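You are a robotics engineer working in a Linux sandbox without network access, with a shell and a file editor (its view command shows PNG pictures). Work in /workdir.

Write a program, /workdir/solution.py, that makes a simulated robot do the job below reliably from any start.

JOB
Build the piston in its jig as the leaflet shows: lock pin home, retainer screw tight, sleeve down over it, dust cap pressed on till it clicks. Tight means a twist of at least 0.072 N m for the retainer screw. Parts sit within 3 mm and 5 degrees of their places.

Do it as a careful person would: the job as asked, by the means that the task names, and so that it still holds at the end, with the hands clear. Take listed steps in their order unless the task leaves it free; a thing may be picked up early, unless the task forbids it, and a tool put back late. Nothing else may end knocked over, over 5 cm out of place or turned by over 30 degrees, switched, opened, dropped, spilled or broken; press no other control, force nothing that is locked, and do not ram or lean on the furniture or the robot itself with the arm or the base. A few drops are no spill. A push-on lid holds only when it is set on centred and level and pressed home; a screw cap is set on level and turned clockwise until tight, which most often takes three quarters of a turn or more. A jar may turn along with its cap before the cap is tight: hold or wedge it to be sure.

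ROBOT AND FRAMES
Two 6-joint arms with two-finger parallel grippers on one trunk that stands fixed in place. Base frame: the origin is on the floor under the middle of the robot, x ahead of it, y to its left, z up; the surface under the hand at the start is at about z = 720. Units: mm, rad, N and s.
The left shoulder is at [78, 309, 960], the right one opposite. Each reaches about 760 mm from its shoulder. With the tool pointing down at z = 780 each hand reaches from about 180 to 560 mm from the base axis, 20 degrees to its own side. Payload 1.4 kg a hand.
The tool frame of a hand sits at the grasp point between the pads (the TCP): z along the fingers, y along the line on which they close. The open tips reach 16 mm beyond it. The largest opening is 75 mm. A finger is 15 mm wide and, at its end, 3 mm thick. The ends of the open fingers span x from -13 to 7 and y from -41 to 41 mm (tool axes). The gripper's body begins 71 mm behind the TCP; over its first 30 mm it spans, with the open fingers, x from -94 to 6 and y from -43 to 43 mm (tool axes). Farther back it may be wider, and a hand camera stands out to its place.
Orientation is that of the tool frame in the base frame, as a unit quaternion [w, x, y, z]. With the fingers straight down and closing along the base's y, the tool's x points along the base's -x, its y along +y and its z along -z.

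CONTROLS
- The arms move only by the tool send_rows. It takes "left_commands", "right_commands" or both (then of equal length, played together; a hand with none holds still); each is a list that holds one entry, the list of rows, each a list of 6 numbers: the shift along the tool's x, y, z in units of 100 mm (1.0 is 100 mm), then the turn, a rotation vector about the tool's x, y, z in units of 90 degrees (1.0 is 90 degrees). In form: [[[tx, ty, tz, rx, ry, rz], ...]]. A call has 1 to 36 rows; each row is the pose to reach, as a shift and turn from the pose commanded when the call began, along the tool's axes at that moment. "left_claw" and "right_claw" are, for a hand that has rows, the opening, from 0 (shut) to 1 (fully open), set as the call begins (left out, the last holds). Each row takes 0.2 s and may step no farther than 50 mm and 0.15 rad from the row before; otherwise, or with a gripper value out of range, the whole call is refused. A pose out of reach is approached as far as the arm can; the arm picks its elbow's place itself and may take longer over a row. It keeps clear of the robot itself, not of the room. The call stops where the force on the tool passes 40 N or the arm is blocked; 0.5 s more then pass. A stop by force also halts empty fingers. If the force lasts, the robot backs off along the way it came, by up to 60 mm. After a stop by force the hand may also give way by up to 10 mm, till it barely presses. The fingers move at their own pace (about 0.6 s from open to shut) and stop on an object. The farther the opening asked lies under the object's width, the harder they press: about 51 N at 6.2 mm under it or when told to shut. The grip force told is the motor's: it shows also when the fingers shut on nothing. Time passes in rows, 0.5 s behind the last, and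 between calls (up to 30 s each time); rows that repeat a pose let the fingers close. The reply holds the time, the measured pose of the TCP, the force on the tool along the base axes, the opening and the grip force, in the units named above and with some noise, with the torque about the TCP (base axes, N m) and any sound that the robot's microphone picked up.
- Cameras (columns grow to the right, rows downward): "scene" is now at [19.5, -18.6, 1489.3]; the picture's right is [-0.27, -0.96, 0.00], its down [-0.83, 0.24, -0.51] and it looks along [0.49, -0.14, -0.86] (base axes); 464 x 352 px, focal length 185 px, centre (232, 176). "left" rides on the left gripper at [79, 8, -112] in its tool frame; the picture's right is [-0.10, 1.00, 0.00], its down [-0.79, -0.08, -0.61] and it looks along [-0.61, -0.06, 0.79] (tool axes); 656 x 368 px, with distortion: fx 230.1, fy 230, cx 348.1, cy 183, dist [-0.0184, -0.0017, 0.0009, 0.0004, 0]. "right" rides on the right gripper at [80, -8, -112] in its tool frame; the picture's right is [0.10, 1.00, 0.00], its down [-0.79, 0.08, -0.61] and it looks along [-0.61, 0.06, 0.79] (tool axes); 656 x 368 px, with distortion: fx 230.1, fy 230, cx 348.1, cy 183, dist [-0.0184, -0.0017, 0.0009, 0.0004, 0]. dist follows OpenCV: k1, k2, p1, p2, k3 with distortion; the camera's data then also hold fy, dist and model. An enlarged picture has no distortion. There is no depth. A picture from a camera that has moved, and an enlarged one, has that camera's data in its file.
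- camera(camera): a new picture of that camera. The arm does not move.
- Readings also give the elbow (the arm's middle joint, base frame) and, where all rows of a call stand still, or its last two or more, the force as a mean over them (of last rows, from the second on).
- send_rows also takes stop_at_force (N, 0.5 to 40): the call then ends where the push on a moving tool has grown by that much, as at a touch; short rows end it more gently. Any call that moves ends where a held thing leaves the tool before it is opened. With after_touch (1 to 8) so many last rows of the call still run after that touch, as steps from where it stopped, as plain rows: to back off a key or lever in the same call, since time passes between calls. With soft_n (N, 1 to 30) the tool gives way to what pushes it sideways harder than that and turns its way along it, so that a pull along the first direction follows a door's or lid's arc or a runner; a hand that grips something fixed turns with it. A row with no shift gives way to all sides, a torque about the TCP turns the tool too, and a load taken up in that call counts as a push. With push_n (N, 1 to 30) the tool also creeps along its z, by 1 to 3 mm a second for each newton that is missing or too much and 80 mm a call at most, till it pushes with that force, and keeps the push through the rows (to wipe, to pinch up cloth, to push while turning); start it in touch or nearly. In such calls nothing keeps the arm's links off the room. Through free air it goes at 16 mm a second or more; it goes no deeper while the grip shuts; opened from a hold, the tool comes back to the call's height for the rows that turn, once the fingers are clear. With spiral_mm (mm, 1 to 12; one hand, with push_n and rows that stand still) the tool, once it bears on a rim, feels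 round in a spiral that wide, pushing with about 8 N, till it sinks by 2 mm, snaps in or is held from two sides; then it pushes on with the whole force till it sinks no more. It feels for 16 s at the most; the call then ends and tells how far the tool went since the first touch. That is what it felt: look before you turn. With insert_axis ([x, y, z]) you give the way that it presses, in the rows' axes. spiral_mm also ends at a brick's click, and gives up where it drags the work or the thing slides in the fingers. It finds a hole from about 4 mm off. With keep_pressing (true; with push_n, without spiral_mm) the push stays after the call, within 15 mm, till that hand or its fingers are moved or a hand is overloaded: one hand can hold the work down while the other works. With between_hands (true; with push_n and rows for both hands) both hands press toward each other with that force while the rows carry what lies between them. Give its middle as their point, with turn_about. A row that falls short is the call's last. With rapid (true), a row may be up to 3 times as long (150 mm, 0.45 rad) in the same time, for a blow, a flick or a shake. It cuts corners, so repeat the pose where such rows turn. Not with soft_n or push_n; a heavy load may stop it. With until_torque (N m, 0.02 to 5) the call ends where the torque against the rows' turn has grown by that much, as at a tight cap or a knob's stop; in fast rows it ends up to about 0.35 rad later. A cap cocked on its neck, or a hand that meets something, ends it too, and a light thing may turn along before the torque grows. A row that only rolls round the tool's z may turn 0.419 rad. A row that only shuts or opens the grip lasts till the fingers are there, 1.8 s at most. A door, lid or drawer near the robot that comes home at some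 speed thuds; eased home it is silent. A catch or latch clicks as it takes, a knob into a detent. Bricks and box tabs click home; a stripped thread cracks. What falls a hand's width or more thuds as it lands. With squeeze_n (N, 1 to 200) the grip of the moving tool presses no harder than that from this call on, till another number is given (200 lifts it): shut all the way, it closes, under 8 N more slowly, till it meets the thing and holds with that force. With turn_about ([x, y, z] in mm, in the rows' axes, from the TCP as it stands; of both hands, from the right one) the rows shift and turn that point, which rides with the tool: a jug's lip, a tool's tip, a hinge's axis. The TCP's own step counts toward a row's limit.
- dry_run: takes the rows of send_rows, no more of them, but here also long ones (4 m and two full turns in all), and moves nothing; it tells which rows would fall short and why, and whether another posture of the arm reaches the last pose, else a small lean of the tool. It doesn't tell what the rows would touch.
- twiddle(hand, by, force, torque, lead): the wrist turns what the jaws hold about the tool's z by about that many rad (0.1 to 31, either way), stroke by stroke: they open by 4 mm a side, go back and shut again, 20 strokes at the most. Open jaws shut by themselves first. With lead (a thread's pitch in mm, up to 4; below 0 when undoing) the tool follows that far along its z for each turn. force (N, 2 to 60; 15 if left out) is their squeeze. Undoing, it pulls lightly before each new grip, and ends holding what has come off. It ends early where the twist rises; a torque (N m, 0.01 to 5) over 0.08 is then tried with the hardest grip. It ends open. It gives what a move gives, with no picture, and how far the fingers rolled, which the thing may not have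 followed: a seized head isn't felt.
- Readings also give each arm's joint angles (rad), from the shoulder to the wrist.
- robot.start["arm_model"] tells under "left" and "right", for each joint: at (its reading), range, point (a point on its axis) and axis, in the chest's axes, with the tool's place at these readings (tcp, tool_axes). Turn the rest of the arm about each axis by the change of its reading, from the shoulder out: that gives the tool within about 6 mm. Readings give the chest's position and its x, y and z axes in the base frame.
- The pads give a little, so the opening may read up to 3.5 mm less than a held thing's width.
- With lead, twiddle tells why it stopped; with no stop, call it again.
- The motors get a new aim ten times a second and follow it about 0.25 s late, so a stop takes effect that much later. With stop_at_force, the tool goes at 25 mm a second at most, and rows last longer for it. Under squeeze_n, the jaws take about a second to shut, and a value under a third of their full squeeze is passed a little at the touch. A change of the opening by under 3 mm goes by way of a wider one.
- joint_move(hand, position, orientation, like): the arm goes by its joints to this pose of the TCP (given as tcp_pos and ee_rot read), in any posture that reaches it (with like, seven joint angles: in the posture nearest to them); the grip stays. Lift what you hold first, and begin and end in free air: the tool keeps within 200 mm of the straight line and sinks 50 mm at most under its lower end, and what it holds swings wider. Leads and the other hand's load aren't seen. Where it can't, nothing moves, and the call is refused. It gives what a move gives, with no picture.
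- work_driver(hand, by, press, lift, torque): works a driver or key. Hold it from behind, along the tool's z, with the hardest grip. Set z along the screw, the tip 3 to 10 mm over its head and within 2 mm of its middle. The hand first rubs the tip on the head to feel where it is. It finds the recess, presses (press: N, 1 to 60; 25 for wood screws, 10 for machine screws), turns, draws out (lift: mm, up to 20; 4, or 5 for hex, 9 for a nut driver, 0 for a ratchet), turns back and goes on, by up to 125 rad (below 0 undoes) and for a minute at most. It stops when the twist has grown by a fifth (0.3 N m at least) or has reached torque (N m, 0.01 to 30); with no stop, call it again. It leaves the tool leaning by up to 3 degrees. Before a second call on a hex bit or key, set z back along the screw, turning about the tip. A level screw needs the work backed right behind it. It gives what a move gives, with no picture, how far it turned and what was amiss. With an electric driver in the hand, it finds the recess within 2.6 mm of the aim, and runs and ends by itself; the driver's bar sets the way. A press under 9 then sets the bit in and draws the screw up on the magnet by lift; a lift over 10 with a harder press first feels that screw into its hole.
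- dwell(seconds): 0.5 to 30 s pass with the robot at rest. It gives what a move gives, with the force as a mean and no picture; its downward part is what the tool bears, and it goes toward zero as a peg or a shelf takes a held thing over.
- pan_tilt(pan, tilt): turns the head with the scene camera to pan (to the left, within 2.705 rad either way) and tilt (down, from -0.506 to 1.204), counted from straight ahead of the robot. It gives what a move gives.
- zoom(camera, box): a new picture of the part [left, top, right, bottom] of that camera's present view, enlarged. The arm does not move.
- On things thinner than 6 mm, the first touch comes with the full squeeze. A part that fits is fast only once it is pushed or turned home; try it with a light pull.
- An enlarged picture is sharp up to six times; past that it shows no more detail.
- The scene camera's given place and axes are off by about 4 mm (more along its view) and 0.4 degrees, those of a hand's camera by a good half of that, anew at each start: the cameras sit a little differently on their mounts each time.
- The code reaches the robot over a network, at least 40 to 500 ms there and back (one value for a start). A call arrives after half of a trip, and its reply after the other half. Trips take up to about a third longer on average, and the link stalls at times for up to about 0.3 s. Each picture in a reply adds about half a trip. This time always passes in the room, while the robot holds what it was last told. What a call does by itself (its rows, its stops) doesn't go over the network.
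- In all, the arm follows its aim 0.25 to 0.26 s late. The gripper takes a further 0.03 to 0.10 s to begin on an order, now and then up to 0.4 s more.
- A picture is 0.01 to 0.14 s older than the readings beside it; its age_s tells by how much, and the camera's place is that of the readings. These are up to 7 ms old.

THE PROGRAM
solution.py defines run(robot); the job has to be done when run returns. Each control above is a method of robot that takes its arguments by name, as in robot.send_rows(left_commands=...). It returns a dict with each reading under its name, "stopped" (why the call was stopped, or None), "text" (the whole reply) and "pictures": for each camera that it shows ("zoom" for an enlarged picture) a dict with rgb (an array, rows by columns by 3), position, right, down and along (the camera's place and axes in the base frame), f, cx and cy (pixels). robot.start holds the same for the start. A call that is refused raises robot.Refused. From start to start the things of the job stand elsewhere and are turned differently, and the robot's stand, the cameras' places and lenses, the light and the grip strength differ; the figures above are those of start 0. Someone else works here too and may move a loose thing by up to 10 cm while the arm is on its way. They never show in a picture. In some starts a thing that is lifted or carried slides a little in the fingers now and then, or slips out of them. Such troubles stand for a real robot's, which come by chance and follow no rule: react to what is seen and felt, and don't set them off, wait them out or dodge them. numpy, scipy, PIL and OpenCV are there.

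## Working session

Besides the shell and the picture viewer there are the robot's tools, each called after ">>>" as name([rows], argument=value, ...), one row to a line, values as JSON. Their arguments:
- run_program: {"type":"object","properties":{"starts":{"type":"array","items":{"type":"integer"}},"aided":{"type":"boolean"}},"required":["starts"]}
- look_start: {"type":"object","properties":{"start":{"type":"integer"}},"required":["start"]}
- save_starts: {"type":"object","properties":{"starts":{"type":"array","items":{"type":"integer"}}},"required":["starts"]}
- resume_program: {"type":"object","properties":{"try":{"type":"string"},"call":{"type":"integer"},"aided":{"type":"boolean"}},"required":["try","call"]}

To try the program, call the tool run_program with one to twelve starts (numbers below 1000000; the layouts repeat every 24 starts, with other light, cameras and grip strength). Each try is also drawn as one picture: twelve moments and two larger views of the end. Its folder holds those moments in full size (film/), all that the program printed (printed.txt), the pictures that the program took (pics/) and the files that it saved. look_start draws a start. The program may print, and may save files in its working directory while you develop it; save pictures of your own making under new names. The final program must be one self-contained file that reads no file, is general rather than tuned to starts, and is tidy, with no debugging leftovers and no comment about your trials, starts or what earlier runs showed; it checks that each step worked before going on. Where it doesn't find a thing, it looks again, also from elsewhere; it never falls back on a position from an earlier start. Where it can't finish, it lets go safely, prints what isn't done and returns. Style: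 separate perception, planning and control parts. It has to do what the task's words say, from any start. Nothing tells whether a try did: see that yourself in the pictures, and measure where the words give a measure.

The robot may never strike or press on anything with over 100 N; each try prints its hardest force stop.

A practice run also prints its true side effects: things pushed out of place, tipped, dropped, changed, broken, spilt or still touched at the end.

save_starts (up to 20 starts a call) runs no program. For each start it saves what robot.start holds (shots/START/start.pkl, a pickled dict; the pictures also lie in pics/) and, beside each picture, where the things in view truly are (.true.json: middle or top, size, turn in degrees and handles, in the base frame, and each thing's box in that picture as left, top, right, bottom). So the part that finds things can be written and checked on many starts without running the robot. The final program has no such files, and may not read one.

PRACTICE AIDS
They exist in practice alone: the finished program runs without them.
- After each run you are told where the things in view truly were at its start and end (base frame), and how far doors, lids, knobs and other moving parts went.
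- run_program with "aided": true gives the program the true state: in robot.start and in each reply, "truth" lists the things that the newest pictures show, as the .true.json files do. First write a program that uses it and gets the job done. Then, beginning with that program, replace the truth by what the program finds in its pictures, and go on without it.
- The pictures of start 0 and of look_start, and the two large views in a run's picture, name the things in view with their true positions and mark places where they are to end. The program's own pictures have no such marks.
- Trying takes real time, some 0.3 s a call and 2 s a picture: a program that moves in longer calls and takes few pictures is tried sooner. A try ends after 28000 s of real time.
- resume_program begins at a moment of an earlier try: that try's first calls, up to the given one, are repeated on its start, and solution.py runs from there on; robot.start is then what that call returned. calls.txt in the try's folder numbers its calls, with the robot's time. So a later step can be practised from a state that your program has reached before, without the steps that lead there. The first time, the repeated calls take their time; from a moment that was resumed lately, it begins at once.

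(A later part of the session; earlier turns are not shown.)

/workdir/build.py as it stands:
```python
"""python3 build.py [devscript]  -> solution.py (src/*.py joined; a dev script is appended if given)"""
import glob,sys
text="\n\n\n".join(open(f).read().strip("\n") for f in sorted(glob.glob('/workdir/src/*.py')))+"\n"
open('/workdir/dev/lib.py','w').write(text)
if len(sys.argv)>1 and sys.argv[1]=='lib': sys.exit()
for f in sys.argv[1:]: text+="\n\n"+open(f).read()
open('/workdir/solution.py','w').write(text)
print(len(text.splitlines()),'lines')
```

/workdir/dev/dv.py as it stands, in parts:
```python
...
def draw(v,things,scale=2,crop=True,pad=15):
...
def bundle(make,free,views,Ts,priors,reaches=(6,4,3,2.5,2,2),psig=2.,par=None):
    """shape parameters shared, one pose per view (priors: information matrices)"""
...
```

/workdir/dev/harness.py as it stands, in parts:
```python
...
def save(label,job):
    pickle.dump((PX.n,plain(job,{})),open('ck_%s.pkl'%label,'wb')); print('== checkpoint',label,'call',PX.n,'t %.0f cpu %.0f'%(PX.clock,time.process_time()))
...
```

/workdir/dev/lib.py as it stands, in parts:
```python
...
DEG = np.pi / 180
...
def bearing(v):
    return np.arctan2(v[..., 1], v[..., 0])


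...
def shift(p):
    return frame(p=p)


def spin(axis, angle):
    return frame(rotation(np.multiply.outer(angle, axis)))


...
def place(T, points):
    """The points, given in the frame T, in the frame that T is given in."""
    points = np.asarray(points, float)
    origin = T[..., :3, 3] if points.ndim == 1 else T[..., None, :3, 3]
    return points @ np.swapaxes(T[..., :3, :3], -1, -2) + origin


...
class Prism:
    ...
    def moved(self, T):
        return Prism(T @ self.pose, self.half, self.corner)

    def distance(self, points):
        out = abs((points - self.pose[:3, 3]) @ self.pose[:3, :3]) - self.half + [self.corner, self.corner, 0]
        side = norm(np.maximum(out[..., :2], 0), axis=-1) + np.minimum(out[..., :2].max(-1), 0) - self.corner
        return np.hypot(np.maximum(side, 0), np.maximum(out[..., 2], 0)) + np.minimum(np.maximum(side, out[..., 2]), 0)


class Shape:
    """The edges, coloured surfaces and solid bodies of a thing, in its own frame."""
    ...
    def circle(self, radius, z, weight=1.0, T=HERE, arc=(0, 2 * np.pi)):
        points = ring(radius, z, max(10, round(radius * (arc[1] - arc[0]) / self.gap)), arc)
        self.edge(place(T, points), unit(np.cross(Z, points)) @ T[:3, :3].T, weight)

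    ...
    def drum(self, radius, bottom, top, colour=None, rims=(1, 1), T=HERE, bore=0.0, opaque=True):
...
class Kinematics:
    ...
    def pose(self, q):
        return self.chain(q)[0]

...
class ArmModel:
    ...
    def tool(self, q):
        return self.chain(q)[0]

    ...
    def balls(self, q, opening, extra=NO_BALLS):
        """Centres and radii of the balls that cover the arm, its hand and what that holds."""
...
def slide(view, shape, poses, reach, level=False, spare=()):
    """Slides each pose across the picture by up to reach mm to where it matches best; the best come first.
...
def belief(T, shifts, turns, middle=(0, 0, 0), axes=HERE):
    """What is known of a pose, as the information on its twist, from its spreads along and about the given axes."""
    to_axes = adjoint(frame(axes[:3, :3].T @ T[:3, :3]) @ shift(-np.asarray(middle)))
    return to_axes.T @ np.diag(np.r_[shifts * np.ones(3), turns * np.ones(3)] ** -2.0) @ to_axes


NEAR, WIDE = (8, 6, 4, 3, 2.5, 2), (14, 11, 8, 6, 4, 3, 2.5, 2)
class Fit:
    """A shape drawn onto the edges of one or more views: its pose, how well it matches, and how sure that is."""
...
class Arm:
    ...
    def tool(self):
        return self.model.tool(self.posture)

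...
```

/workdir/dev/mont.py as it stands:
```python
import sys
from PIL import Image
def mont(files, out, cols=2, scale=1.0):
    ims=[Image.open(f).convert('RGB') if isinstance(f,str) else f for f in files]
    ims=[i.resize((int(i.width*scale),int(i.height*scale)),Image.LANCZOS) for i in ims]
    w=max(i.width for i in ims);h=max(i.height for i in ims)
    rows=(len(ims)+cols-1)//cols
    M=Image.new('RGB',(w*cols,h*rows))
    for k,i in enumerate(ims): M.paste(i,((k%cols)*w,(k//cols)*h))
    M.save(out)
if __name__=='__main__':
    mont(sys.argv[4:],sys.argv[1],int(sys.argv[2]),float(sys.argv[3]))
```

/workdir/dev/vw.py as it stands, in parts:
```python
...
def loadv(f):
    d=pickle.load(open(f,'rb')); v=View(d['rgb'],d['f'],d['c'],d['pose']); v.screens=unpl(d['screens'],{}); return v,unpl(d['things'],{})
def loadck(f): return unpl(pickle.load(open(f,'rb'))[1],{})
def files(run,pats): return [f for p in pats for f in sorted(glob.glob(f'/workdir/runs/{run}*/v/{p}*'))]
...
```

```bash
cd /workdir; W=200 dev/p.sh 027_start4 200 345
```

```text
[200 480s]   lean F 5.1 off [-3.14 -0.31  0.28] rot [ 1.48 -0.3  -0.04] read [-10.5   2.8   3.6]
[200 480s] feed None left 2.1
[202 484s] line l off [ 0.5   2.17 -3.6 ] rot [0.05 0.12 0.32]
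[207 491s] inspect pin score 0.40 edges 0.50 worst 0.48 col 0.86 [ 0.38 -0.44  0.04  1.54  1.07  0.28] misfit [-0.04  0.58  1.88]
== checkpoint pin call 207 t 491 cpu 78
== real 469
[207 491s] choose seal right hold 0 seat cost 2.0 spare 17 skew 0 tilt 19 slope 0 | tilt 19 slope 0
[209 503s] jaws r 75.0 -> 75.0
[211 506s] examine seal right True moved [0.19 0.43 0.  ] turn [-0.02  0.55  0.02] dz 0.5 scores [0.57]
[212 509s] line r off [ 2.08 -1.   -0.33] rot [-0.06 -0.64 -0.22]
[213 511s] line r off [-1.85 -0.83 -1.05] rot [-0.09  0.38 -0.14]
[214 511s] refine seal score 0.62 seen 1.00 moved [-0.09 -0.24  0.  ] turn [-0.04  0.36  0.  ] dz -0.5
[215 513s] line r off [-0.84 -0.71 -0.98] rot [-0.11  0.18 -0.15]
[216 515s] jaws r 0 -> 47.9
[217 518s] line r off [-2.6   0.29 -2.06] rot [-0.03  0.73  0.04]
[224 534s] measure seal tip [ 0.35  1.48 19.58] axis [-0.42  0.97] spin -160.1
[225 540s] line r off [ 0.96 -1.11  1.69] rot [-0.04 -0.22 -0.16]
[227 545s] line_up True lead 1 miss [ 0.07  0.38 -0.64 -0.11  0.08 -0.03]
[231 545s] measure seal tip [-1.68 -1.13 11.35] axis [0.62 0.42] spin -159.9
[231 545s] line_up False lead 1 miss [ 0.31 -0.55 -0.57 -0.11  0.02 -0.09]
[232 549s] advance (1.0,) off [-0.58  0.03  1.01] rot [-0.06  0.35  0.08]
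[233 551s]   lean F 0.0 off [-0.02 -0.62  2.16] rot [-0.09  0.15 -0.03] read [1.7 0.7 2.7]
[234 553s]   lean F 1.2 off [-0.63 -0.19  1.12] rot [-0.06  0.26  0.03] read [1.4 1.4 4.8]
[234 553s] feed None left 0.1
[239 554s] measure seal tip [ 0.92 -0.26  0.54] axis [-0.5  -0.11] spin -159.9
[241 560s] jaws r 58.6 -> 58.0
[242 563s] line r off [-3.53 -2.   -7.86] rot [-0.54  1.13  0.05]
[246 563s] inspect seal score 0.48 edges 0.52 worst 0.47 col 0.91 [   0.78   -0.02   -0.12    1.01    0.51 -159.91] misfit [-0.12  0.78  0.8 ]
== checkpoint seal call 246 t 563 cpu 89
== real 559
[246 563s] choose retainer right hold 0 seat cost 2.8 spare 18 skew 0 tilt 14 slope 0 | tilt 15 slope 0
[248 574s] jaws r 75.0 -> 74.9
[250 579s] examine retainer right True moved [0.06 0.86 0.  ] turn [-0.07  0.1   0.02] dz 0.8 scores [0.74]
[251 582s] line r off [ 1.27  0.64 -1.  ] rot [0.33 0.13 0.2 ]
[252 584s] line r off [ 0.4  -0.76  1.1 ] rot [-0.09  0.05  0.05]
[253 584s] refine retainer score 0.78 seen 1.00 moved [ 0.08 -0.12  0.  ] turn [-0.06  0.01  0.  ] dz -0.0
[254 586s] line r off [-0.91 -0.43  0.33] rot [ 0.    0.22 -0.07]
[255 589s] advance (-0.3,) off [-1.2  -0.64  1.13] rot [-0.06  0.28 -0.06]
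[256 590s] line r off [-1.54 -0.18 -2.26] rot [-0.01  0.49 -0.01]
[257 593s] line r off [-0.22 -0.35  0.66] rot [-0.14 -0.1   0.07]
[258 595s] advance (-0.3,) off [-0.88 -0.64  0.59] rot [-0.12  0.02 -0.01]
[259 597s] jaws r 0 -> 42.7
[260 600s] line r off [-1.95  0.06 -2.1 ] rot [ 0.15  0.44 -0.08]
[267 619s] measure retainer tip [-1.94 -3.46 18.52] axis [0.38 0.6 ] spin 39.2
[268 623s] line r off [2.19 0.29 3.02] rot [ 0.22 -0.26 -0.06]
[270 628s] line_up True lead 1 miss [-1.02  0.18  0.12 -0.24 -0.06 -0.01]
[274 628s] measure retainer tip [1.74 0.07 9.16] axis [-0.69 -0.37] spin 40.1
[274 628s] line_up False lead 1 miss [-0.28 -0.06  0.1  -0.24 -0.05 -0.09]
[275 634s] advance (1.0,) off [ 0.09 -0.21  0.56] rot [0.23 0.18 0.  ]
[275 634s] feed None left 0.6
[280 635s] measure retainer tip [-0.11  0.06  2.83] axis [-0.06 -0.48] spin 40.1
[282 642s] jaws r 54.2 -> 53.7
[283 645s] line r off [-0.96 -0.11 -3.38] rot [-0.16  0.4  -0.07]
[287 645s] inspect retainer score 0.54 edges 0.60 worst 0.48 col 0.83 [ 0.51  0.05  0.09 -0.18  0.27 40.06] misfit [0.09 0.51 0.32]
== checkpoint retainer call 287 t 645 cpu 102
== real 657
[287 645s] choose screw right hold 0 seat cost 2.2 spare 18 skew 0 tilt 30 slope 0 | tilt 30 slope 0
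[289 657s] jaws r 75.0 -> 74.6
[291 663s] examine screw right True moved [0.13 3.43 0.  ] turn [ 0.04 -0.08 -0.  ] dz -0.4 scores [0.66]
[292 666s] line r off [ 1.47 -0.19  1.83] rot [ 0.17 -0.53  0.17]
[293 668s] line r off [-0.27 -2.06 -0.12] rot [-0.41 -0.03 -0.14]
[294 668s] refine screw score 0.65 seen 1.00 moved [-1.87 -2.21  0.  ] turn [-0.38  0.08 -0.  ] dz -0.2
[295 671s] line r off [ 1.14 -0.22  2.22] rot [-0.23 -0.34  0.17]
[296 673s] advance (-0.3,) off [-0.1  -0.19  0.24] rot [-0.09  0.02  0.05]
[297 675s] jaws r 0 -> 7.9
[298 678s] line r off [ 0.66  0.07 -2.01] rot [0.01 0.   0.02]
[305 697s] measure screw tip [-2.98 -3.72 25.22] axis [ 2.42 -2.1 ] spin -20.5
[306 702s] line r off [-0.43 -0.5  -1.48] rot [-0.51  0.24 -0.07]
[306 702s] line_up True lead 1 miss [ 0.32  0.87  0.33  0.26 -0.12  0.04]
[310 702s] measure screw tip [-0.3  -1.85 14.66] axis [1.93 0.92] spin -20.2
[311 706s] line r off [0.04 1.08 0.08] rot [ 0.14  0.12 -0.19]
[312 709s] line_up True lead 1 miss [-0.35 -0.49  0.48  0.22  0.04 -0.51]
[316 709s] measure screw tip [ 1.59 -0.69 15.32] axis [0.57 0.41] spin -19.0
[316 709s] line_up False lead 1 miss [-0.15 -0.61  0.34  0.48 -0.26 -0.52]
[317 713s] advance (1.0,) off [-0.64  0.7  -0.02] rot [-0.96  0.77  1.09]
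[318 715s]   lean F 0.0 off [0.98 0.38 0.43] rot [-0.34  0.08  0.07] read [ 3.8  1.6 -0.2]
[318 715s] feed None left -0.6
[323 716s] measure screw tip [ 0.13 -0.09  4.65] axis [0.01 0.07] spin -20.1
[325 722s] jaws r 18.8 -> 18.8
[326 725s] line r off [-0.27 -0.41 -0.87] rot [ 0.11  0.23 -0.21]
[330 725s] inspect screw score 0.56 edges 0.62 worst 0.62 col 0.98 [  0.19  -0.19   4.48  -0.14  -0.01 -20.03] misfit [4.48 0.26 0.14]
[330 725s] choose_stroke right 15 tilt 10
[330 725s] choose_stroke right 7 tilt 15
[332 736s] jaws r 21.0 -> 20.9
[334 744s] line r off [ 0.5  -1.29 -4.61] rot [-0.3   0.06 -0.05]
[337 747s] line_up True lead 1 miss [ 0.12  0.58  0.18  0.04 -0.16 -0.23]
[338 749s] advance (0.8,) off [ 0.7 -0.8  1.2] rot [0.03 0.21 0.67]
[339 751s] jaws r 0 -> 7.6
[341 759s] jaws r 21.0 -> 20.7
[341 759s] stroke 15 met 0.082 Mz 0.089 tw 0.074 w 7.6 end [-0.27 -1.29  0.72] seat [-1.31  0.07]
[345 768s] line_up True lead 1 miss [-0.19  0.86 -0.42  0.05 -0.08  0.04]
```

```bash
cd /workdir; head -c 1500 runs/027_start4/calls.txt; echo; sed -n 285,306p runs/027_start4/calls.txt | cut -c1-220; ls runs/027_start4/film; tail -5 runs/027_start4/printed.txt | cut -c1-300; cat dev/dv.py
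```

```text
1 0.9 s joint_move
2 1.1 s zoom
3 2.4 s joint_move
4 2.6 s zoom
5 4.0 s pan_tilt
6 4.2 s camera
7 4.6 s zoom
8 4.9 s zoom
9 5.2 s zoom
10 5.6 s zoom
11 5.9 s zoom
12 6.3 s zoom
13 20.8 s send_rows
14 21.0 s zoom
15 28.2 s send_rows
16 28.4 s zoom
17 34.9 s send_rows
18 35.1 s zoom
19 43.5 s send_rows
20 43.8 s zoom
21 48.3 s send_rows
22 48.5 s zoom
23 57.0 s send_rows
24 57.2 s zoom
25 63.4 s send_rows
26 63.6 s zoom
27 70.5 s send_rows
28 70.7 s zoom
29 77.3 s send_rows
30 82.5 s send_rows
31 82.7 s zoom
32 90.7 s send_rows
33 90.9 s zoom
34 97.5 s send_rows
35 97.7 s zoom
36 105.5 s send_rows
37 105.8 s zoom
38 111.3 s send_rows
39 111.5 s zoom
40 119.9 s send_rows
41 120.1 s zoom
42 128.5 s send_rows
43 128.7 s zoom
44 134.8 s send_rows
45 135.0 s zoom
46 140.3 s send_rows
47 147.6 s send_rows
48 147.8 s zoom
49 152.0 s send_rows
50 153.7 s send_rows
51 153.9 s zoom
52 156.1 s send_rows
53 158.3 s send_rows
54 160.4 s send_rows
55 162.8 s send_rows
56 163.0 s zoom
57 170.2 s send_rows
58 175.1 s send_rows
59 175.4 s zoom
60 182.0 s send_rows
61 183.3 s send_rows
62 185.5 s send_rows
63 190.0 s send_rows
64 196.8 s send_rows
65 202.2 s send_rows
66 202.4 s zoom
67 206.5 s send_rows
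68 208.9 s send_rows
69 209.1 s zoom
70 211.7 s send_rows
71 213.8 s send_rows
72 217.5 s send_rows
73 218.5 s joint_move
74 219.4 s joint_move
75 224.2 s send_rows
76 224.4 s zoom
77 224.7 s zoom
78 225.1 s zoom
79 225.4 s zoom
80 225.8 s zoom
81 226.1 s zoom
82 232.1 s send_rows
83 237.3 s sen
285 645.8 s zoom
286 646.2 s zoom
287 646.6 s zoom
288 654.5 s send_rows
289 656.6 s send_rows
290 663.2 s send_rows
291 663.4 s zoom
292 665.6 s send_rows
293 668.0 s send_rows
294 668.2 s zoom
295 670.7 s send_rows
296 672.9 s send_rows
297 675.0 s send_rows
298 677.7 s send_rows
299 677.9 s zoom
300 686.9 s send_rows
301 696.9 s send_rows
302 697.1 s zoom
303 697.6 s zoom
304 698.0 s zoom
305 698.5 s zoom
306 701.9 s send_rows
00_0s.png
01_57s.png
02_98s.png
03_152s.png
04_224s.png
05_317s.png
06_501s.png
07_699s.png
08_915s.png
09_1072s.png
10_1262s.png
11_1434s.png
[616 1419s]   reg left 0.72 [-0.43 -0.79 -0.86 -0.14  0.18 -0.  ]
[617 1419s] inspect cap score 0.39 edges 0.46 worst 0.44 col 0.78 [-0.44 -0.29  0.38 -0.68  0.09 10.1 ] misfit [0.38 0.53 0.68]
== checkpoint cap call 617 t 1419 cpu 163
== real 1718
MOUNTED ['jig', 'rod', 'pin', 'seal', 'retainer', 'screw', 'sleeve', 'cap'] t 1434
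"""dev helpers on top of lib.py"""
from lib import *
import pickle,glob,inspect,time
from PIL import Image
from mont import mont
np.set_printoptions(precision=2,suppress=True,linewidth=190)
def campose(p): return frame(Rotation.from_matrix(np.array([p["right"],p["down"],p["along"]]).T).as_matrix(),p["position"])
def mkview(p): return View(p['rgb'],p['f'],(p['cx'],p['cy']),campose(p))
def load(f): return mkview(pickle.load(open(f,'rb')))
JIG={0:(530,-150),7:(530,-150),8:(530,-150),9:(530,-150),1:(580,-200),2:(480,-150),5:(480,-150),3:(530,50),4:(530,-100),11:(530,-100),6:(480,-100),10:(480,0)}
def jigpose(s): return shift([JIG[s][0]-10,JIG[s][1],720])
def survey(s):
    d=pickle.load(open(f'/workdir/runs/015_start{s}/survey.pkl','rb')); t=d['tiles']
    v=mkview(dict(t[0],rgb=np.vstack([np.hstack([x['rgb'] for x in t[i:i+3]]) for i in (0,3)])))
    return v,{x['name'].split()[-1]:x for x in d['truth']},d
def draw(v,things,scale=2,crop=True,pad=15):
    im=cv2.resize(v.rgb,None,fx=scale,fy=scale,interpolation=cv2.INTER_CUBIC); U=[]
    for k,(shape,T) in enumerate(things):
        _,uv,n,W,ok=v.outline(shape,T); uv=uv[ok]; U.append(uv)
        for p in (uv+.5)*scale-.5: cv2.circle(im,(int(round(p[0])),int(round(p[1]))),1 if scale>2.5 else 0,[(255,255,0),(0,255,255),(255,0,255)][k%3],-1)
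    U=np.vstack(U) if U else []
    if crop and len(U):
        lo=np.maximum((U.min(0)-pad)*scale,0).astype(int); hi=((U.max(0)+pad)*scale).astype(int); im=im[lo[1]:hi[1],lo[0]:hi[0]]
    return Image.fromarray(im)
def sheet(ims,out='/tmp/a.png',cols=5,size=300):
    mont([i.resize((max(1,int(i.width*size/max(i.size))),max(1,int(i.height*size/max(i.size)))),Image.LANCZOS) for i in ims],out,cols)
def bundle(make,free,views,Ts,priors,reaches=(6,4,3,2.5,2,2),psig=2.,par=None):
    """shape parameters shared, one pose per view (priors: information matrices)"""
    par=dict({k:p.default for k,p in inspect.signature(make).parameters.items()},**(par or {})); p0=dict(par); free=free or list(par); Ts=list(Ts); T0=list(Ts); F=len(free)
    for reach in reaches:
        sh=make(**par); H=np.eye(F)/psig**2; b=np.array([p0[f]-par[f] for f in free])/psig**2; others=[]; keep=[]
        for f in free:
            for e in (.01,-.01):
                o=make(**{**par,f:par[f]+e})
                if len(o.edges(np.ones(3)*99))==len(sh.edges(np.ones(3)*99)): break
            others.append((o,e))
        for k,(v,T) in enumerate(zip(views,Ts)):
            T=Ts[k]=Fit([v],sh,T,priors[k],(reach,),T0[k]).pose; m=Fit.match(v,sh,T,reach)
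            if not m: continue
            _,P,px,n,w=m; M=inv(v.pose)@T; eye=inv(M)[:3,3]; E=sh.edges(eye)[:,:3]
            i=np.array([np.abs(E-p).sum(1).argmin() for p in P]); L=place(M,P); r=((px-v.pixels(L))*n).sum(1)
            a=np.c_[n,-(n*L[:,:2]).sum(1)/L[:,2]]*v.focal/L[:,2:]@M[:3,:3]
            J=np.c_[np.array([((o.edges(eye)[i,:3]-P)/e*a).sum(1) for o,e in others]).T,a,np.cross(P,a)]
            w=.25*w/(1+(r/(.35*reach))**2)**2; A=J.T@(J*w[:,None]); g=J.T@(w*r); A[F:,F:]+=priors[k]; g[F:]-=priors[k]@untwist(inv(T0[k])@T)
            S=np.linalg.solve(A[F:,F:],A[F:,:F]); H+=A[:F,:F]-A[:F,F:]@S; b+=g[:F]-S.T@g[F:]; keep.append((k,S))
        x=np.linalg.solve(H,b)
        for j,f in enumerate(free): par[f]+=x[j]
        for k,S in keep: Ts[k]=Ts[k]@twist(-S@x)
    sd=np.sqrt(np.diag(np.linalg.inv(H))); sh=make(**par)
    print(make.__name__,', '.join(f"{f}={par[f]:.2f}" for f in free),'\n  sd',sd,'edges',np.array([Fit.judge(v,sh,T)[0] for v,T in zip(views,Ts)]))
    return par,Ts
def register(v,T0,reach=40):
    sh=jig_shape(); c=T0[:3,3]
    P=slide(v,sh,shift(c)@spin(v.pose[:3,2],np.array([-4,0,4])*DEG),reach)
    if not P: return None
    f=max((Fit([v],sh,T,belief(T,15,.1),(12,10,8,6,4,3,2,2)) for T in P[:2]),key=lambda f:f.score)
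    return f
```

```bash
cd /workdir/dev; cat > t22.py <<'EOF'
"""clearance of each arm to the driver along the logged postures"""
from vw import *
import sys
run=sys.argv[1]; c=loadck(glob.glob(f'/workdir/runs/{run}*/ck_{sys.argv[2]}.pkl')[0])
b=c.bench; arms={a.side:a for a in c.arms}
print('driver',b.poses['driver'][:3,3],bearing(b.poses['driver'][:3,0])/DEG,'stand',b.poses['stand'][:3,3],'jig',b.poses['jig'][:3,3])
pr=[p.moved(b.poses['driver']) for p in b.shapes['driver'].prisms]
prev={}
for k,l in enumerate(open(glob.glob(f'/workdir/runs/{run}*/lag.txt')[0])):
    w=l.split(); a=arms[w[0]]; q=np.array(w[2:8],float)
    qs=np.linspace(prev.get(w[0],q),q,20); prev[w[0]]=q
    C,R=a.model.balls(qs,40); d=np.min([p.distance(C) for p in pr],0)-R
    if d.min()<40: print(k,w[0],w[1],'end %.1f ball %d'%(d[-1].min(),d[-1].argmin()),'straight %.1f ball %d'%(d.min(),d.min(0).argmin()),a.model.tool(q)[:3,3],q)
EOF
python3 t22.py 027_start4 retainer; python3 -c "
from PIL import Image
a=[Image.open('/workdir/runs/027_start4/film/'+f) for f in ('06_501s.png','07_699s.png','08_915s.png')]
print(a[0].size)
im=Image.new('RGB',(a[0].width*3,a[0].height))
for i,x in enumerate(a): im.paste(x,(i*x.width,0))
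im.save('/tmp/a.png')"
```

```text
driver [ 609.82 -351.72  738.21] -0.6837349933810891 stand [ 611.3  -351.71  720.27] jig [530.3  -99.91 720.  ]
72 right follow end 86.5 ball 9 straight 30.6 ball 44 [ 413.39 -368.88  812.64] [-0.21  0.4   0.47 -1.15 -0.02 -0.13]
78 right follow end 183.6 ball 14 straight 21.7 ball 9 [ 526.4  -103.95  847.17] [ 0.4   0.9  -0.53 -0.63  0.1   0.3 ]
84 right follow end 5.5 ball 68 straight -28.8 ball 44 [ 528.6  -409.82  795.1 ] [-0.23  0.65  0.21 -1.4  -0.04 -0.08]
85 right follow end 1.7 ball 68 straight 1.7 ball 68 [ 530.16 -403.86  778.41] [-0.23  0.68  0.23 -1.47 -0.03 -0.1 ]
86 right follow end 3.5 ball 68 straight 1.7 ball 68 [ 528.3  -406.23  758.47] [-0.23  0.73  0.24 -1.52 -0.04 -0.09]
87 right follow end 3.5 ball 68 straight 3.5 ball 68 [ 527.82 -406.59  749.84] [-0.23  0.75  0.25 -1.56 -0.04 -0.08]
88 right follow end 189.8 ball 14 straight -20.4 ball 43 [ 527.19 -104.2   856.49] [ 0.42  0.72 -0.21 -0.94 -0.06 -0.03]
152 right follow end 64.7 ball 11 straight 28.8 ball 68 [ 491.3  -181.56  794.89] [-0.1   0.81  0.61 -2.25  0.9  -1.22]
(640, 400)
```

View /tmp/a.png

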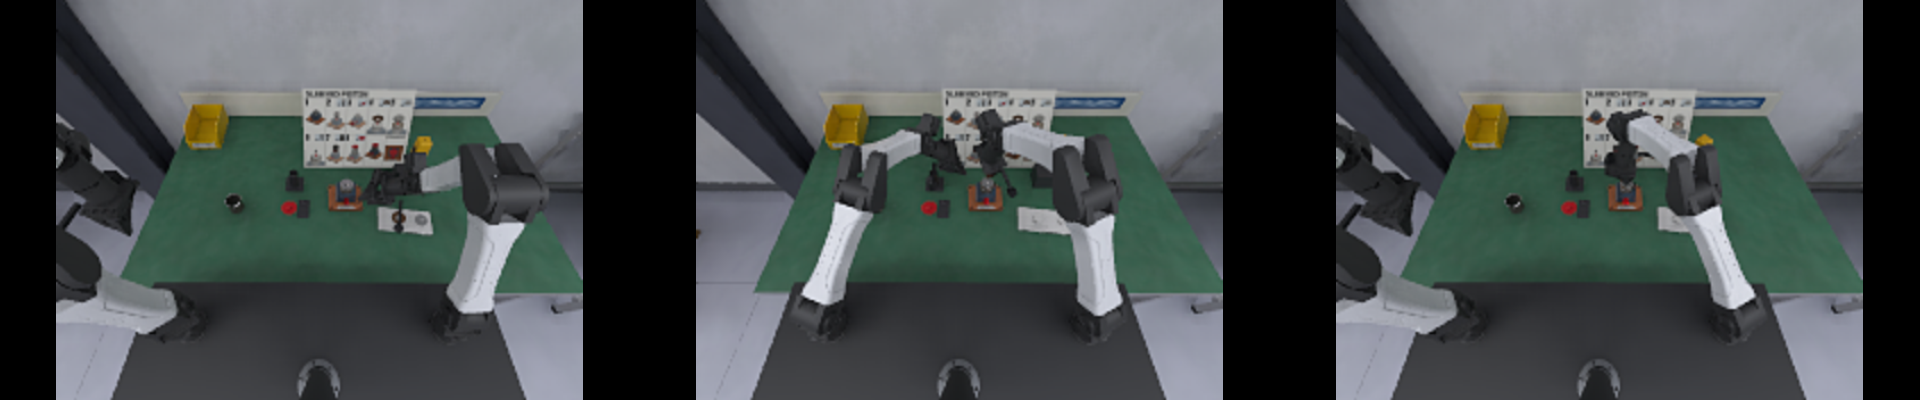

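```bash
cd /workdir; grep -n -E "slipped|heard|retainer" runs/027_start10/printed.txt | grep -v -E "seated|  load" | cut -c1-190 | head -40; ls runs/027_start10/v | grep -E "retainer|search" | head -30; ls runs/027_start1/v | grep -E "screw|search" | head
```

```text
1:[12 4s] pick_out {'jig': [472.0, -1.0, 760.0], 'stand': [559.0, -251.0, 755.0], 'driver': [557.0, -251.0, 842.0], 'board': [398.0, -239.0, 727.0], 'fork': [540.0, 200.0, 757.0], 'rest': [4
147:   [reply 208] stopped in row 8 (right hand): the held thing left the tool; the commanded pose is now the measured one heard None False
148:pin: the pin slipped out of the fingers
264:[347 658s] choose retainer right hold 0 seat cost 2.9 spare 18 skew 0 tilt 15 slope 0 | tilt 15 slope 0
266:[351 671s] examine retainer right True moved [ 0.65 -2.13  0.  ] turn [-0.17  0.03 -0.  ] dz 0.7 scores [0.72]
269:[354 676s] refine retainer score 0.78 seen 1.00 moved [-0.38  0.46  0.  ] turn [-0.3   0.07  0.  ] dz 0.1
276:   [reply 361] stopped in row 20 (right hand): the held thing left the tool; the commanded pose is now the measured one heard thud False
277:retainer: the retainer slipped out of the fingers
278:[370 698s] pick_out {'retainer': [453.0, -164.0, 745.0]}
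279:[370 698s] choose retainer right hold 0 seat cost 3.1 spare 18 skew 0 tilt 14 slope 0 | tilt 15 slope 0
281:[373 707s] examine retainer right False moved [0. 0. 0.] turn [0. 0. 0.] dz -0.1 scores [0.2  0.21 0.21 0.21]
282:[380 713s] pick_out {'retainer': [465.0, -169.0, 724.0]}
283:[380 713s] choose retainer right hold 0 seat cost 8.7 spare 18 skew 0 tilt 20 slope 0 | tilt 19 slope 0
284:[382 722s] examine retainer right True moved [-9.6  -0.57  0.  ] turn [0.03 0.1  2.89] dz -15.8 scores [0.14 0.28 0.13 0.15]
287:[385 726s] refine retainer score 0.39 seen 0.18 moved [0. 0. 0.] turn [0. 0. 0.] dz -0.3
295:retainer: the retainer is not to be seen in the hand
300:retainer: no hand can get at the retainer
301:retainer: no hand can get at the retainer
302:retainer: no hand can get at the retainer
303:retainer: no hand can get at the retainer
304:FAILED retainer the retainer is not home after 6 tries
001_c12_search.pkl
076_c224_search.pkl
119_c351_ex_retainer_r.pkl
120_c354_rf_retainer_r.pkl
121_c360_grip_retainer_r.pkl
122_c370_search.pkl
123_c373_ex_retainer_r.pkl
124_c380_search.pkl
125_c382_ex_retainer_r.pkl
126_c385_rf_retainer_r.pkl
127_c389_grip_retainer_r.pkl
128_c396_grip_retainer_r.pkl
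001_c12_search.pkl
098_c299_ex_screw_r.pkl
099_c302_rf_screw_r.pkl
100_c313_ex_screw_r.pkl
```

```bash
cd /workdir/dev; python3 vw.py 027_start10 '123_*' '125_*' '126_*' '127_*' -c 2 -s 1 -n; cp /tmp/a.png /tmp/b.png; python3 vw.py 027_start1 '098_*' '099_*' '100_*' -c 2 -s 1; W=200 ./p.sh 027_start1 296 320
```

```text
123_c373_ex_retainer_r.pkl 125_c382_ex_retainer_r.pkl 126_c385_rf_retainer_r.pkl 127_c389_grip_retainer_r.pkl 098_c299_ex_screw_r.pkl 098_c296_done_pin_r.pkl 099_c302_rf_screw_r.pkl 099_c296_done_pin_r.pkl 100_c313_ex_screw_r.pkl 100_c300_ex_seal_r.pkl 
```

View /tmp/b.png

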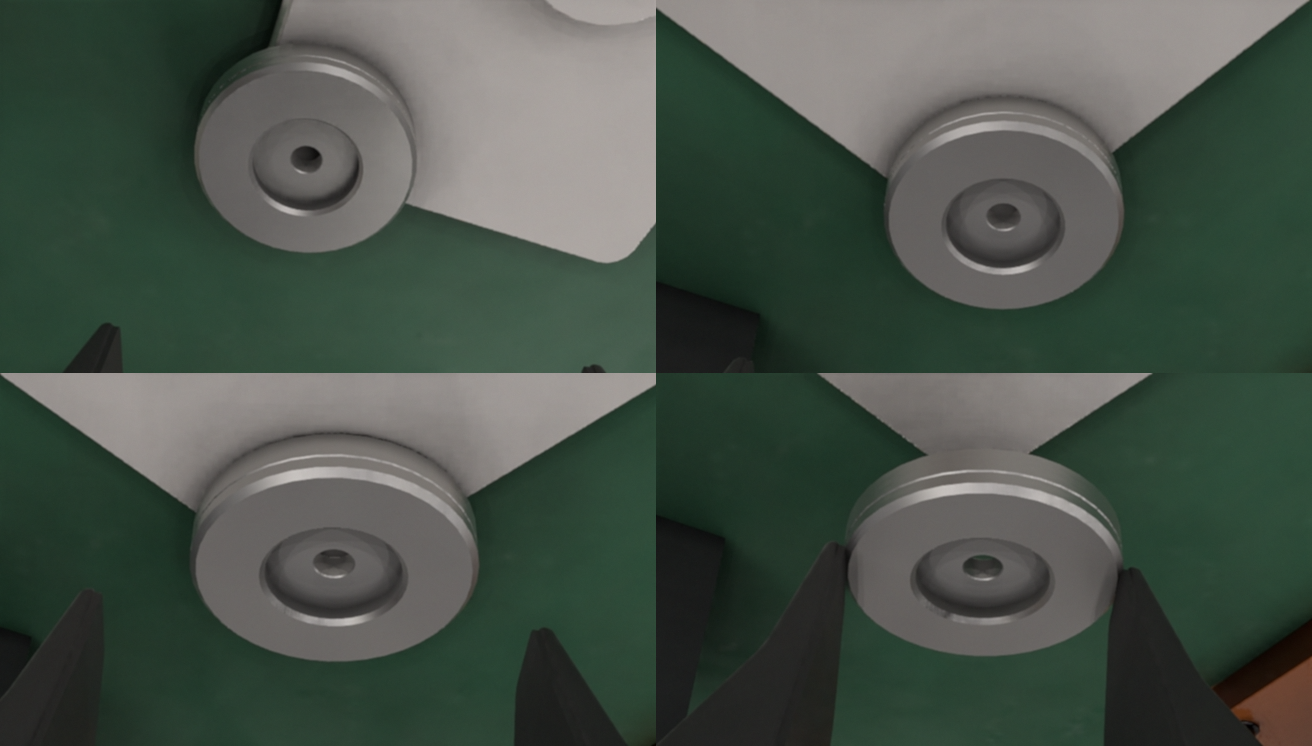

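View /tmp/a.png

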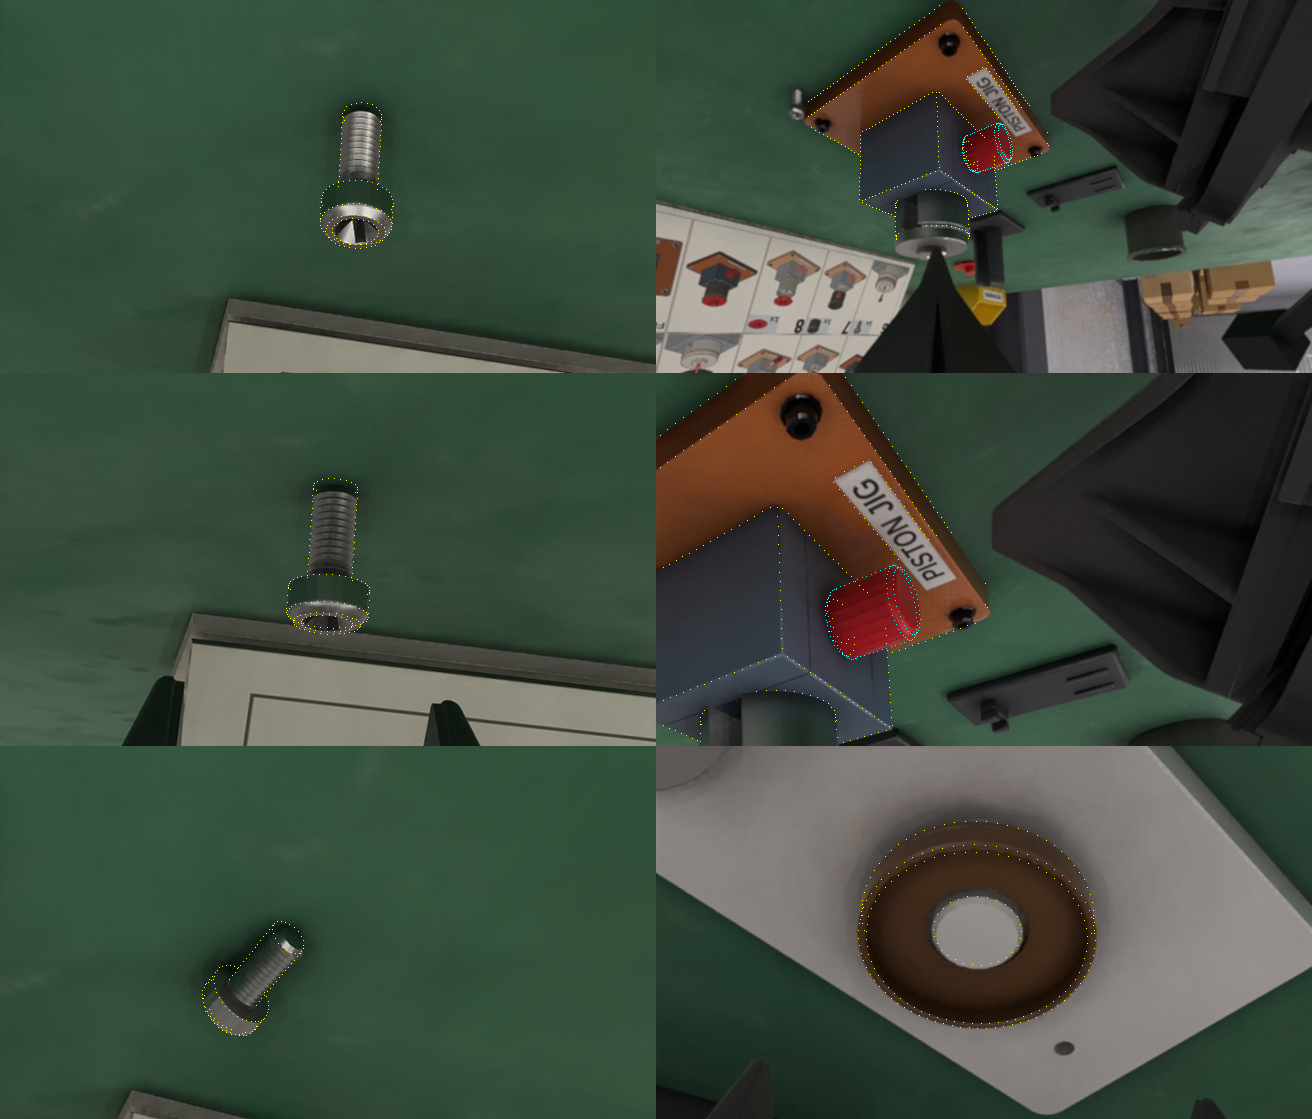

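```bash
cd /workdir/dev; python3 vw.py 027_start10 '119_*' '120_*' '121_*' '128_*' -c 2 -s 1 -n; ls -d ../runs/*_start1; grep -n -A32 "choose screw" ../runs/027_start1/printed.txt | cut -c1-190 | head -50
```

```text
119_c351_ex_retainer_r.pkl 120_c354_rf_retainer_r.pkl 121_c360_grip_retainer_r.pkl 128_c396_grip_retainer_r.pkl ../runs/002_start1
../runs/003_start1
../runs/012_start1
../runs/015_start1
../runs/027_start1
228:[295 702s] choose screw right hold 0 seat cost 3.9 spare 18 skew 0 tilt 45 slope 0 | tilt 44 slope 0
229-[297 714s] jaws r 75.0 -> 75.0
230-[299 718s] examine screw right True moved [-1.68  3.58  0.  ] turn [-0.11 -0.04 -0.17] dz 1.2 scores [0.71]
231-[300 720s] line r off [ 0.94 -1.22  1.7 ] rot [-0.   -0.42  0.13]
232-[301 722s] line r off [ 0.   -1.24  0.66] rot [ 0.03 -0.12 -0.04]
233-[302 722s] refine screw score 0.64 seen 1.00 moved [-2.27  0.    0.  ] turn [-0.16 -0.02 -0.  ] dz 0.3
234-[303 725s] line r off [ 0.58 -1.01  1.39] rot [0.16 0.03 0.02]
235-[304 727s] advance (-0.3,) off [-0.83 -2.88 -0.89] rot [ 0.15  0.29 -0.14]
236-[305 729s] line r off [ 0.04 -1.84 -4.4 ] rot [-0.14  0.02 -0.09]
237-[306 731s] line r off [-1.04 -0.95 -0.69] rot [ 0.04  0.17 -0.04]
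238-[307 733s] jaws r 0 -> 0.0
239-[309 737s] jaws r 26.8 -> 27.0
240-[310 740s] line r off [-1.12 -0.72 -2.59] rot [-0.02  0.44 -0.1 ]
241-screw: the fingers did not shut on the screw as they should
242:[310 740s] choose screw right hold 0 seat cost 4.4 spare 18 skew 0 tilt 40 slope 0 | tilt 39 slope 0
243-[311 742s] jaws r 75.0 -> 75.1
244-[313 744s] examine screw right True moved [12.72 -5.95  0.  ] turn [ 14.37  77.64 -16.14] dz 3.4 scores [0.32 0.34 0.53 0.34]
245-screw: no hand can get at the screw
246-screw: no hand can get at the screw
247-screw: no hand can get at the screw
248-screw: no hand can get at the screw
249-screw: no hand can get at the screw
250-FAILED screw the screw is not home after 6 tries
251-MOUNTED ['jig', 'rod', 'pin', 'seal', 'retainer'] t 751
```

View /tmp/a.png

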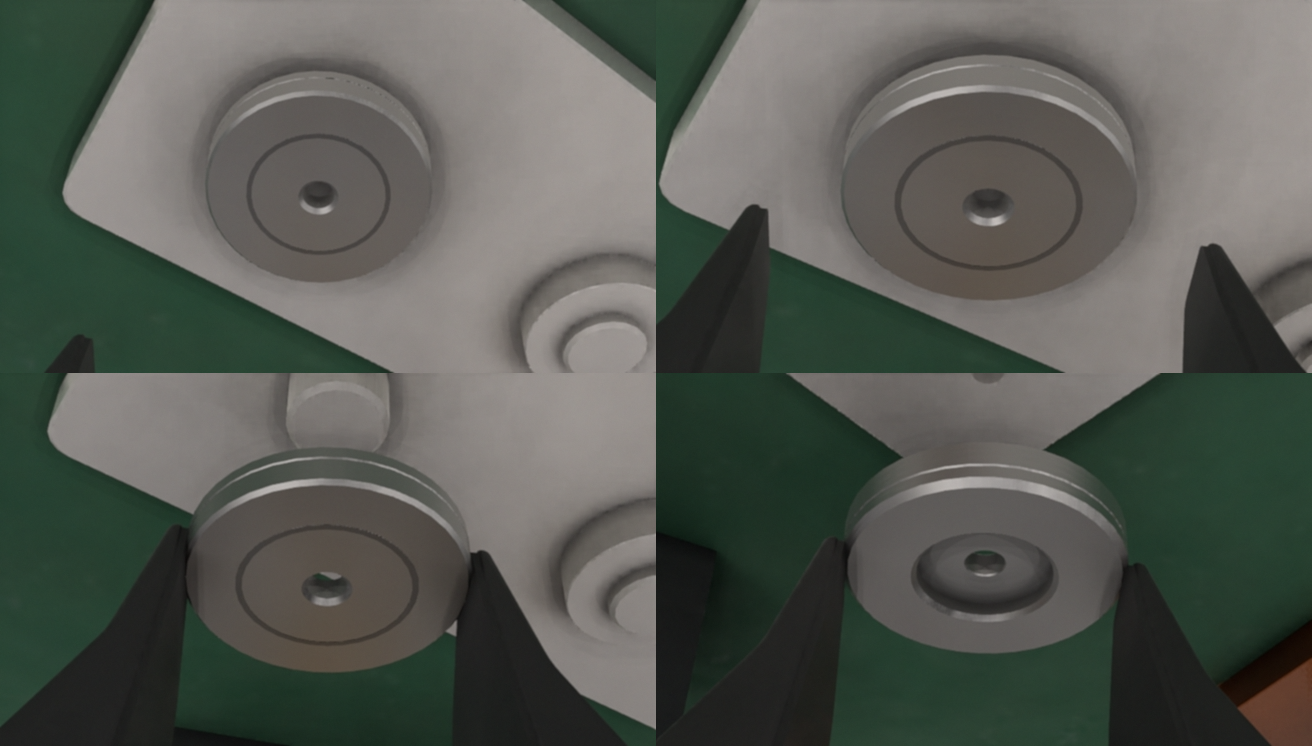

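```bash
cd /workdir/dev; python3 ../build.py lib >/dev/null 2>&1 || (cd ..; python3 build.py lib); cat > t23.py <<'EOF'
from vw import *
def ret(radius=22.1, low=0.65, high=7.25, top=7.8, groove=12.95, hole=3.75, recess=10.3, roof=3.0, inner=9.5, hole2=3.3):
    s = Shape()
    s.drum(radius, low, high, "grey", bore=5)
    s.circle(groove, top, 0.7)
    s.circle(hole, top, 2)
    s.circle(recess, 0, 2)
    return s
F=shift(7.8*Z)@spin(Y,np.pi)
V=[loadv(f) for f in files('027_start10',['123_*','125_*','126_*'])]
sh=ret(); Ts=[]
for v,th in V:
    t0=time.time()
    mid=np.array([459.,-166,736]); P=[shift(mid)@spin(Z,h)@spin(Y,l*DEG)@shift(-3.9*Z)@F for l in (0,15,30) for h in np.arange(8 if l else 1)*np.pi/4]
    S=slide(v,sh,np.array(P),15)
    fits=[Fit([v],sh,T,belief(T,10,.3,[0,0,4]),WIDE) for T in S[:6]]
    for f in fits: print('%.2f'%f.score,place(f.pose,[0,0,3.9]),f.pose[:3,2])
    print(time.time()-t0)
    Ts.append(max(fits,key=lambda f:f.score).pose)
par,Ts=bundle(ret,['recess'],[v for v,_ in V],Ts,[belief(T,5,.1) for T in Ts])
mont([draw(v,[(ret(**par),T)],1,False) for (v,_),T in zip(V,Ts)],'/tmp/a.png',2)
EOF
python3 t23.py
```

```text
0.37 [ 457.94 -166.78  737.9 ] [-0.03 -0.09 -1.  ]
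0.33 [ 458.22 -167.37  735.55] [ 0.19 -0.12 -0.98]
0.27 [ 458.22 -165.93  735.87] [ 0.25  0.18 -0.95]
0.35 [ 458.09 -167.9   736.31] [ 0.17 -0.13 -0.98]
0.32 [ 457.32 -165.22  735.6 ] [ 0.01  0.12 -0.99]
0.25 [ 456.26 -164.69  739.81] [-0.14  0.24 -0.96]
0.72603440284729
0.38 [ 451.71 -172.65  729.  ] [-0.01  0.05 -1.  ]
0.24 [ 455.05 -170.72  730.99] [-0.03 -0.23 -0.97]
0.32 [ 451.14 -172.48  726.85] [ 0.05  0.19 -0.98]
0.25 [ 454.25 -171.23  729.3 ] [-0.13 -0.15 -0.98]
0.24 [ 454.07 -170.89  729.01] [ 0.1  -0.15 -0.98]
0.29 [ 450.16 -173.4   729.65] [-0.1   0.1  -0.99]
0.6658718585968018
0.37 [ 447.85 -170.26  727.45] [ 0.07 -0.06 -1.  ]
0.30 [ 447.73 -170.4   728.17] [ 0.12 -0.19 -0.97]
0.48 [ 452.11 -170.6   724.18] [ 0.06  0.06 -1.  ]
0.18 [ 451.38 -170.8   725.12] [-0.   -0.24 -0.97]
0.23 [ 452.38 -171.1   726.66] [-0.07  0.21 -0.98]
0.38 [ 451.64 -168.18  725.48] [ 0.01 -0.07 -1.  ]
0.5420479774475098
ret recess=10.40 
  sd [0.2] edges [0.57 0.45 0.82]
```

View /tmp/a.png

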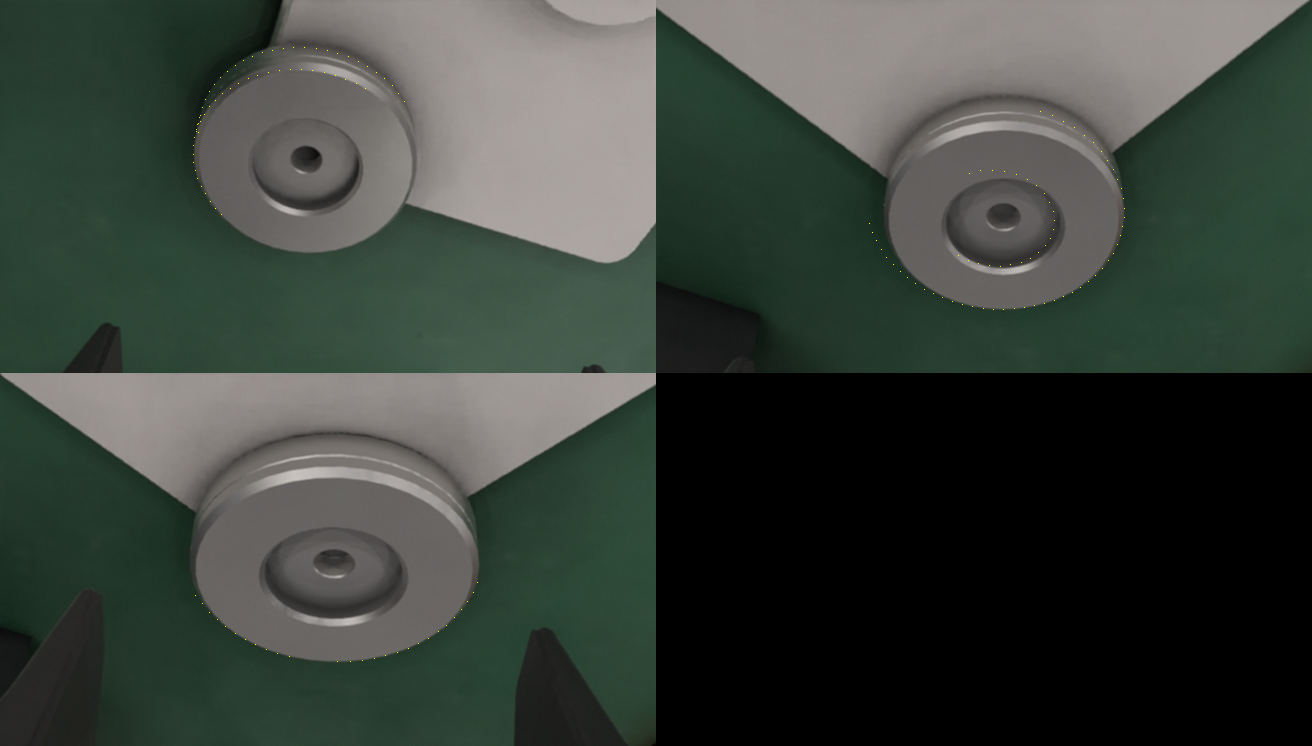

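```bash
cd /workdir/dev; sed -i "s/^sh=ret(); Ts=\[\]/for v,_ in V: v.screens=[]\nsh=ret(); Ts=[]/" t23.py; python3 t23.py
```

```text
0.50 [ 458.42 -160.7   729.97] [ 0. -0. -1.]
0.50 [ 457.99 -165.89  735.68] [ 0.05  0.03 -1.  ]
0.40 [ 457.97 -162.3   731.74] [ 0.12 -0.1  -0.99]
0.53 [ 457.98 -165.86  735.61] [ 0.04  0.02 -1.  ]
0.37 [ 458.25 -165.09  734.3 ] [ 0.08  0.14 -0.99]
0.37 [ 458.53 -164.31  735.02] [-0.09 -0.2  -0.98]
0.18621039390563965
0.59 [ 459.05 -167.76  720.44] [ 0.02  0.02 -1.  ]
0.35 [ 455.95 -170.05  725.92] [-0.04  0.27 -0.96]
0.36 [ 456.99 -168.24  724.51] [ 0.08 -0.15 -0.99]
0.38 [ 456.48 -169.24  723.55] [-0.03  0.09 -0.99]
0.34 [ 453.78 -170.18  726.06] [ 0.11 -0.05 -0.99]
0.23 [ 453.12 -170.61  728.08] [ 0.33 -0.   -0.94]
0.16102266311645508
0.33 [ 454.98 -168.38  723.02] [-0. -0. -1.]
0.34 [ 455.87 -168.03  722.14] [ 0.07  0.26 -0.96]
0.34 [ 456.79 -167.47  721.4 ] [ 0.23 -0.14 -0.96]
0.33 [ 455.03 -168.6   722.73] [ 0.28  0.07 -0.96]
0.29 [ 452.42 -168.52  723.82] [-0.17  0.14 -0.98]
0.39 [ 457.94 -166.72  720.03] [ 0.18  0.22 -0.96]
0.1719205379486084
ret recess=10.50 
  sd [0.06] edges [0.65 0.66 0.4 ]
```

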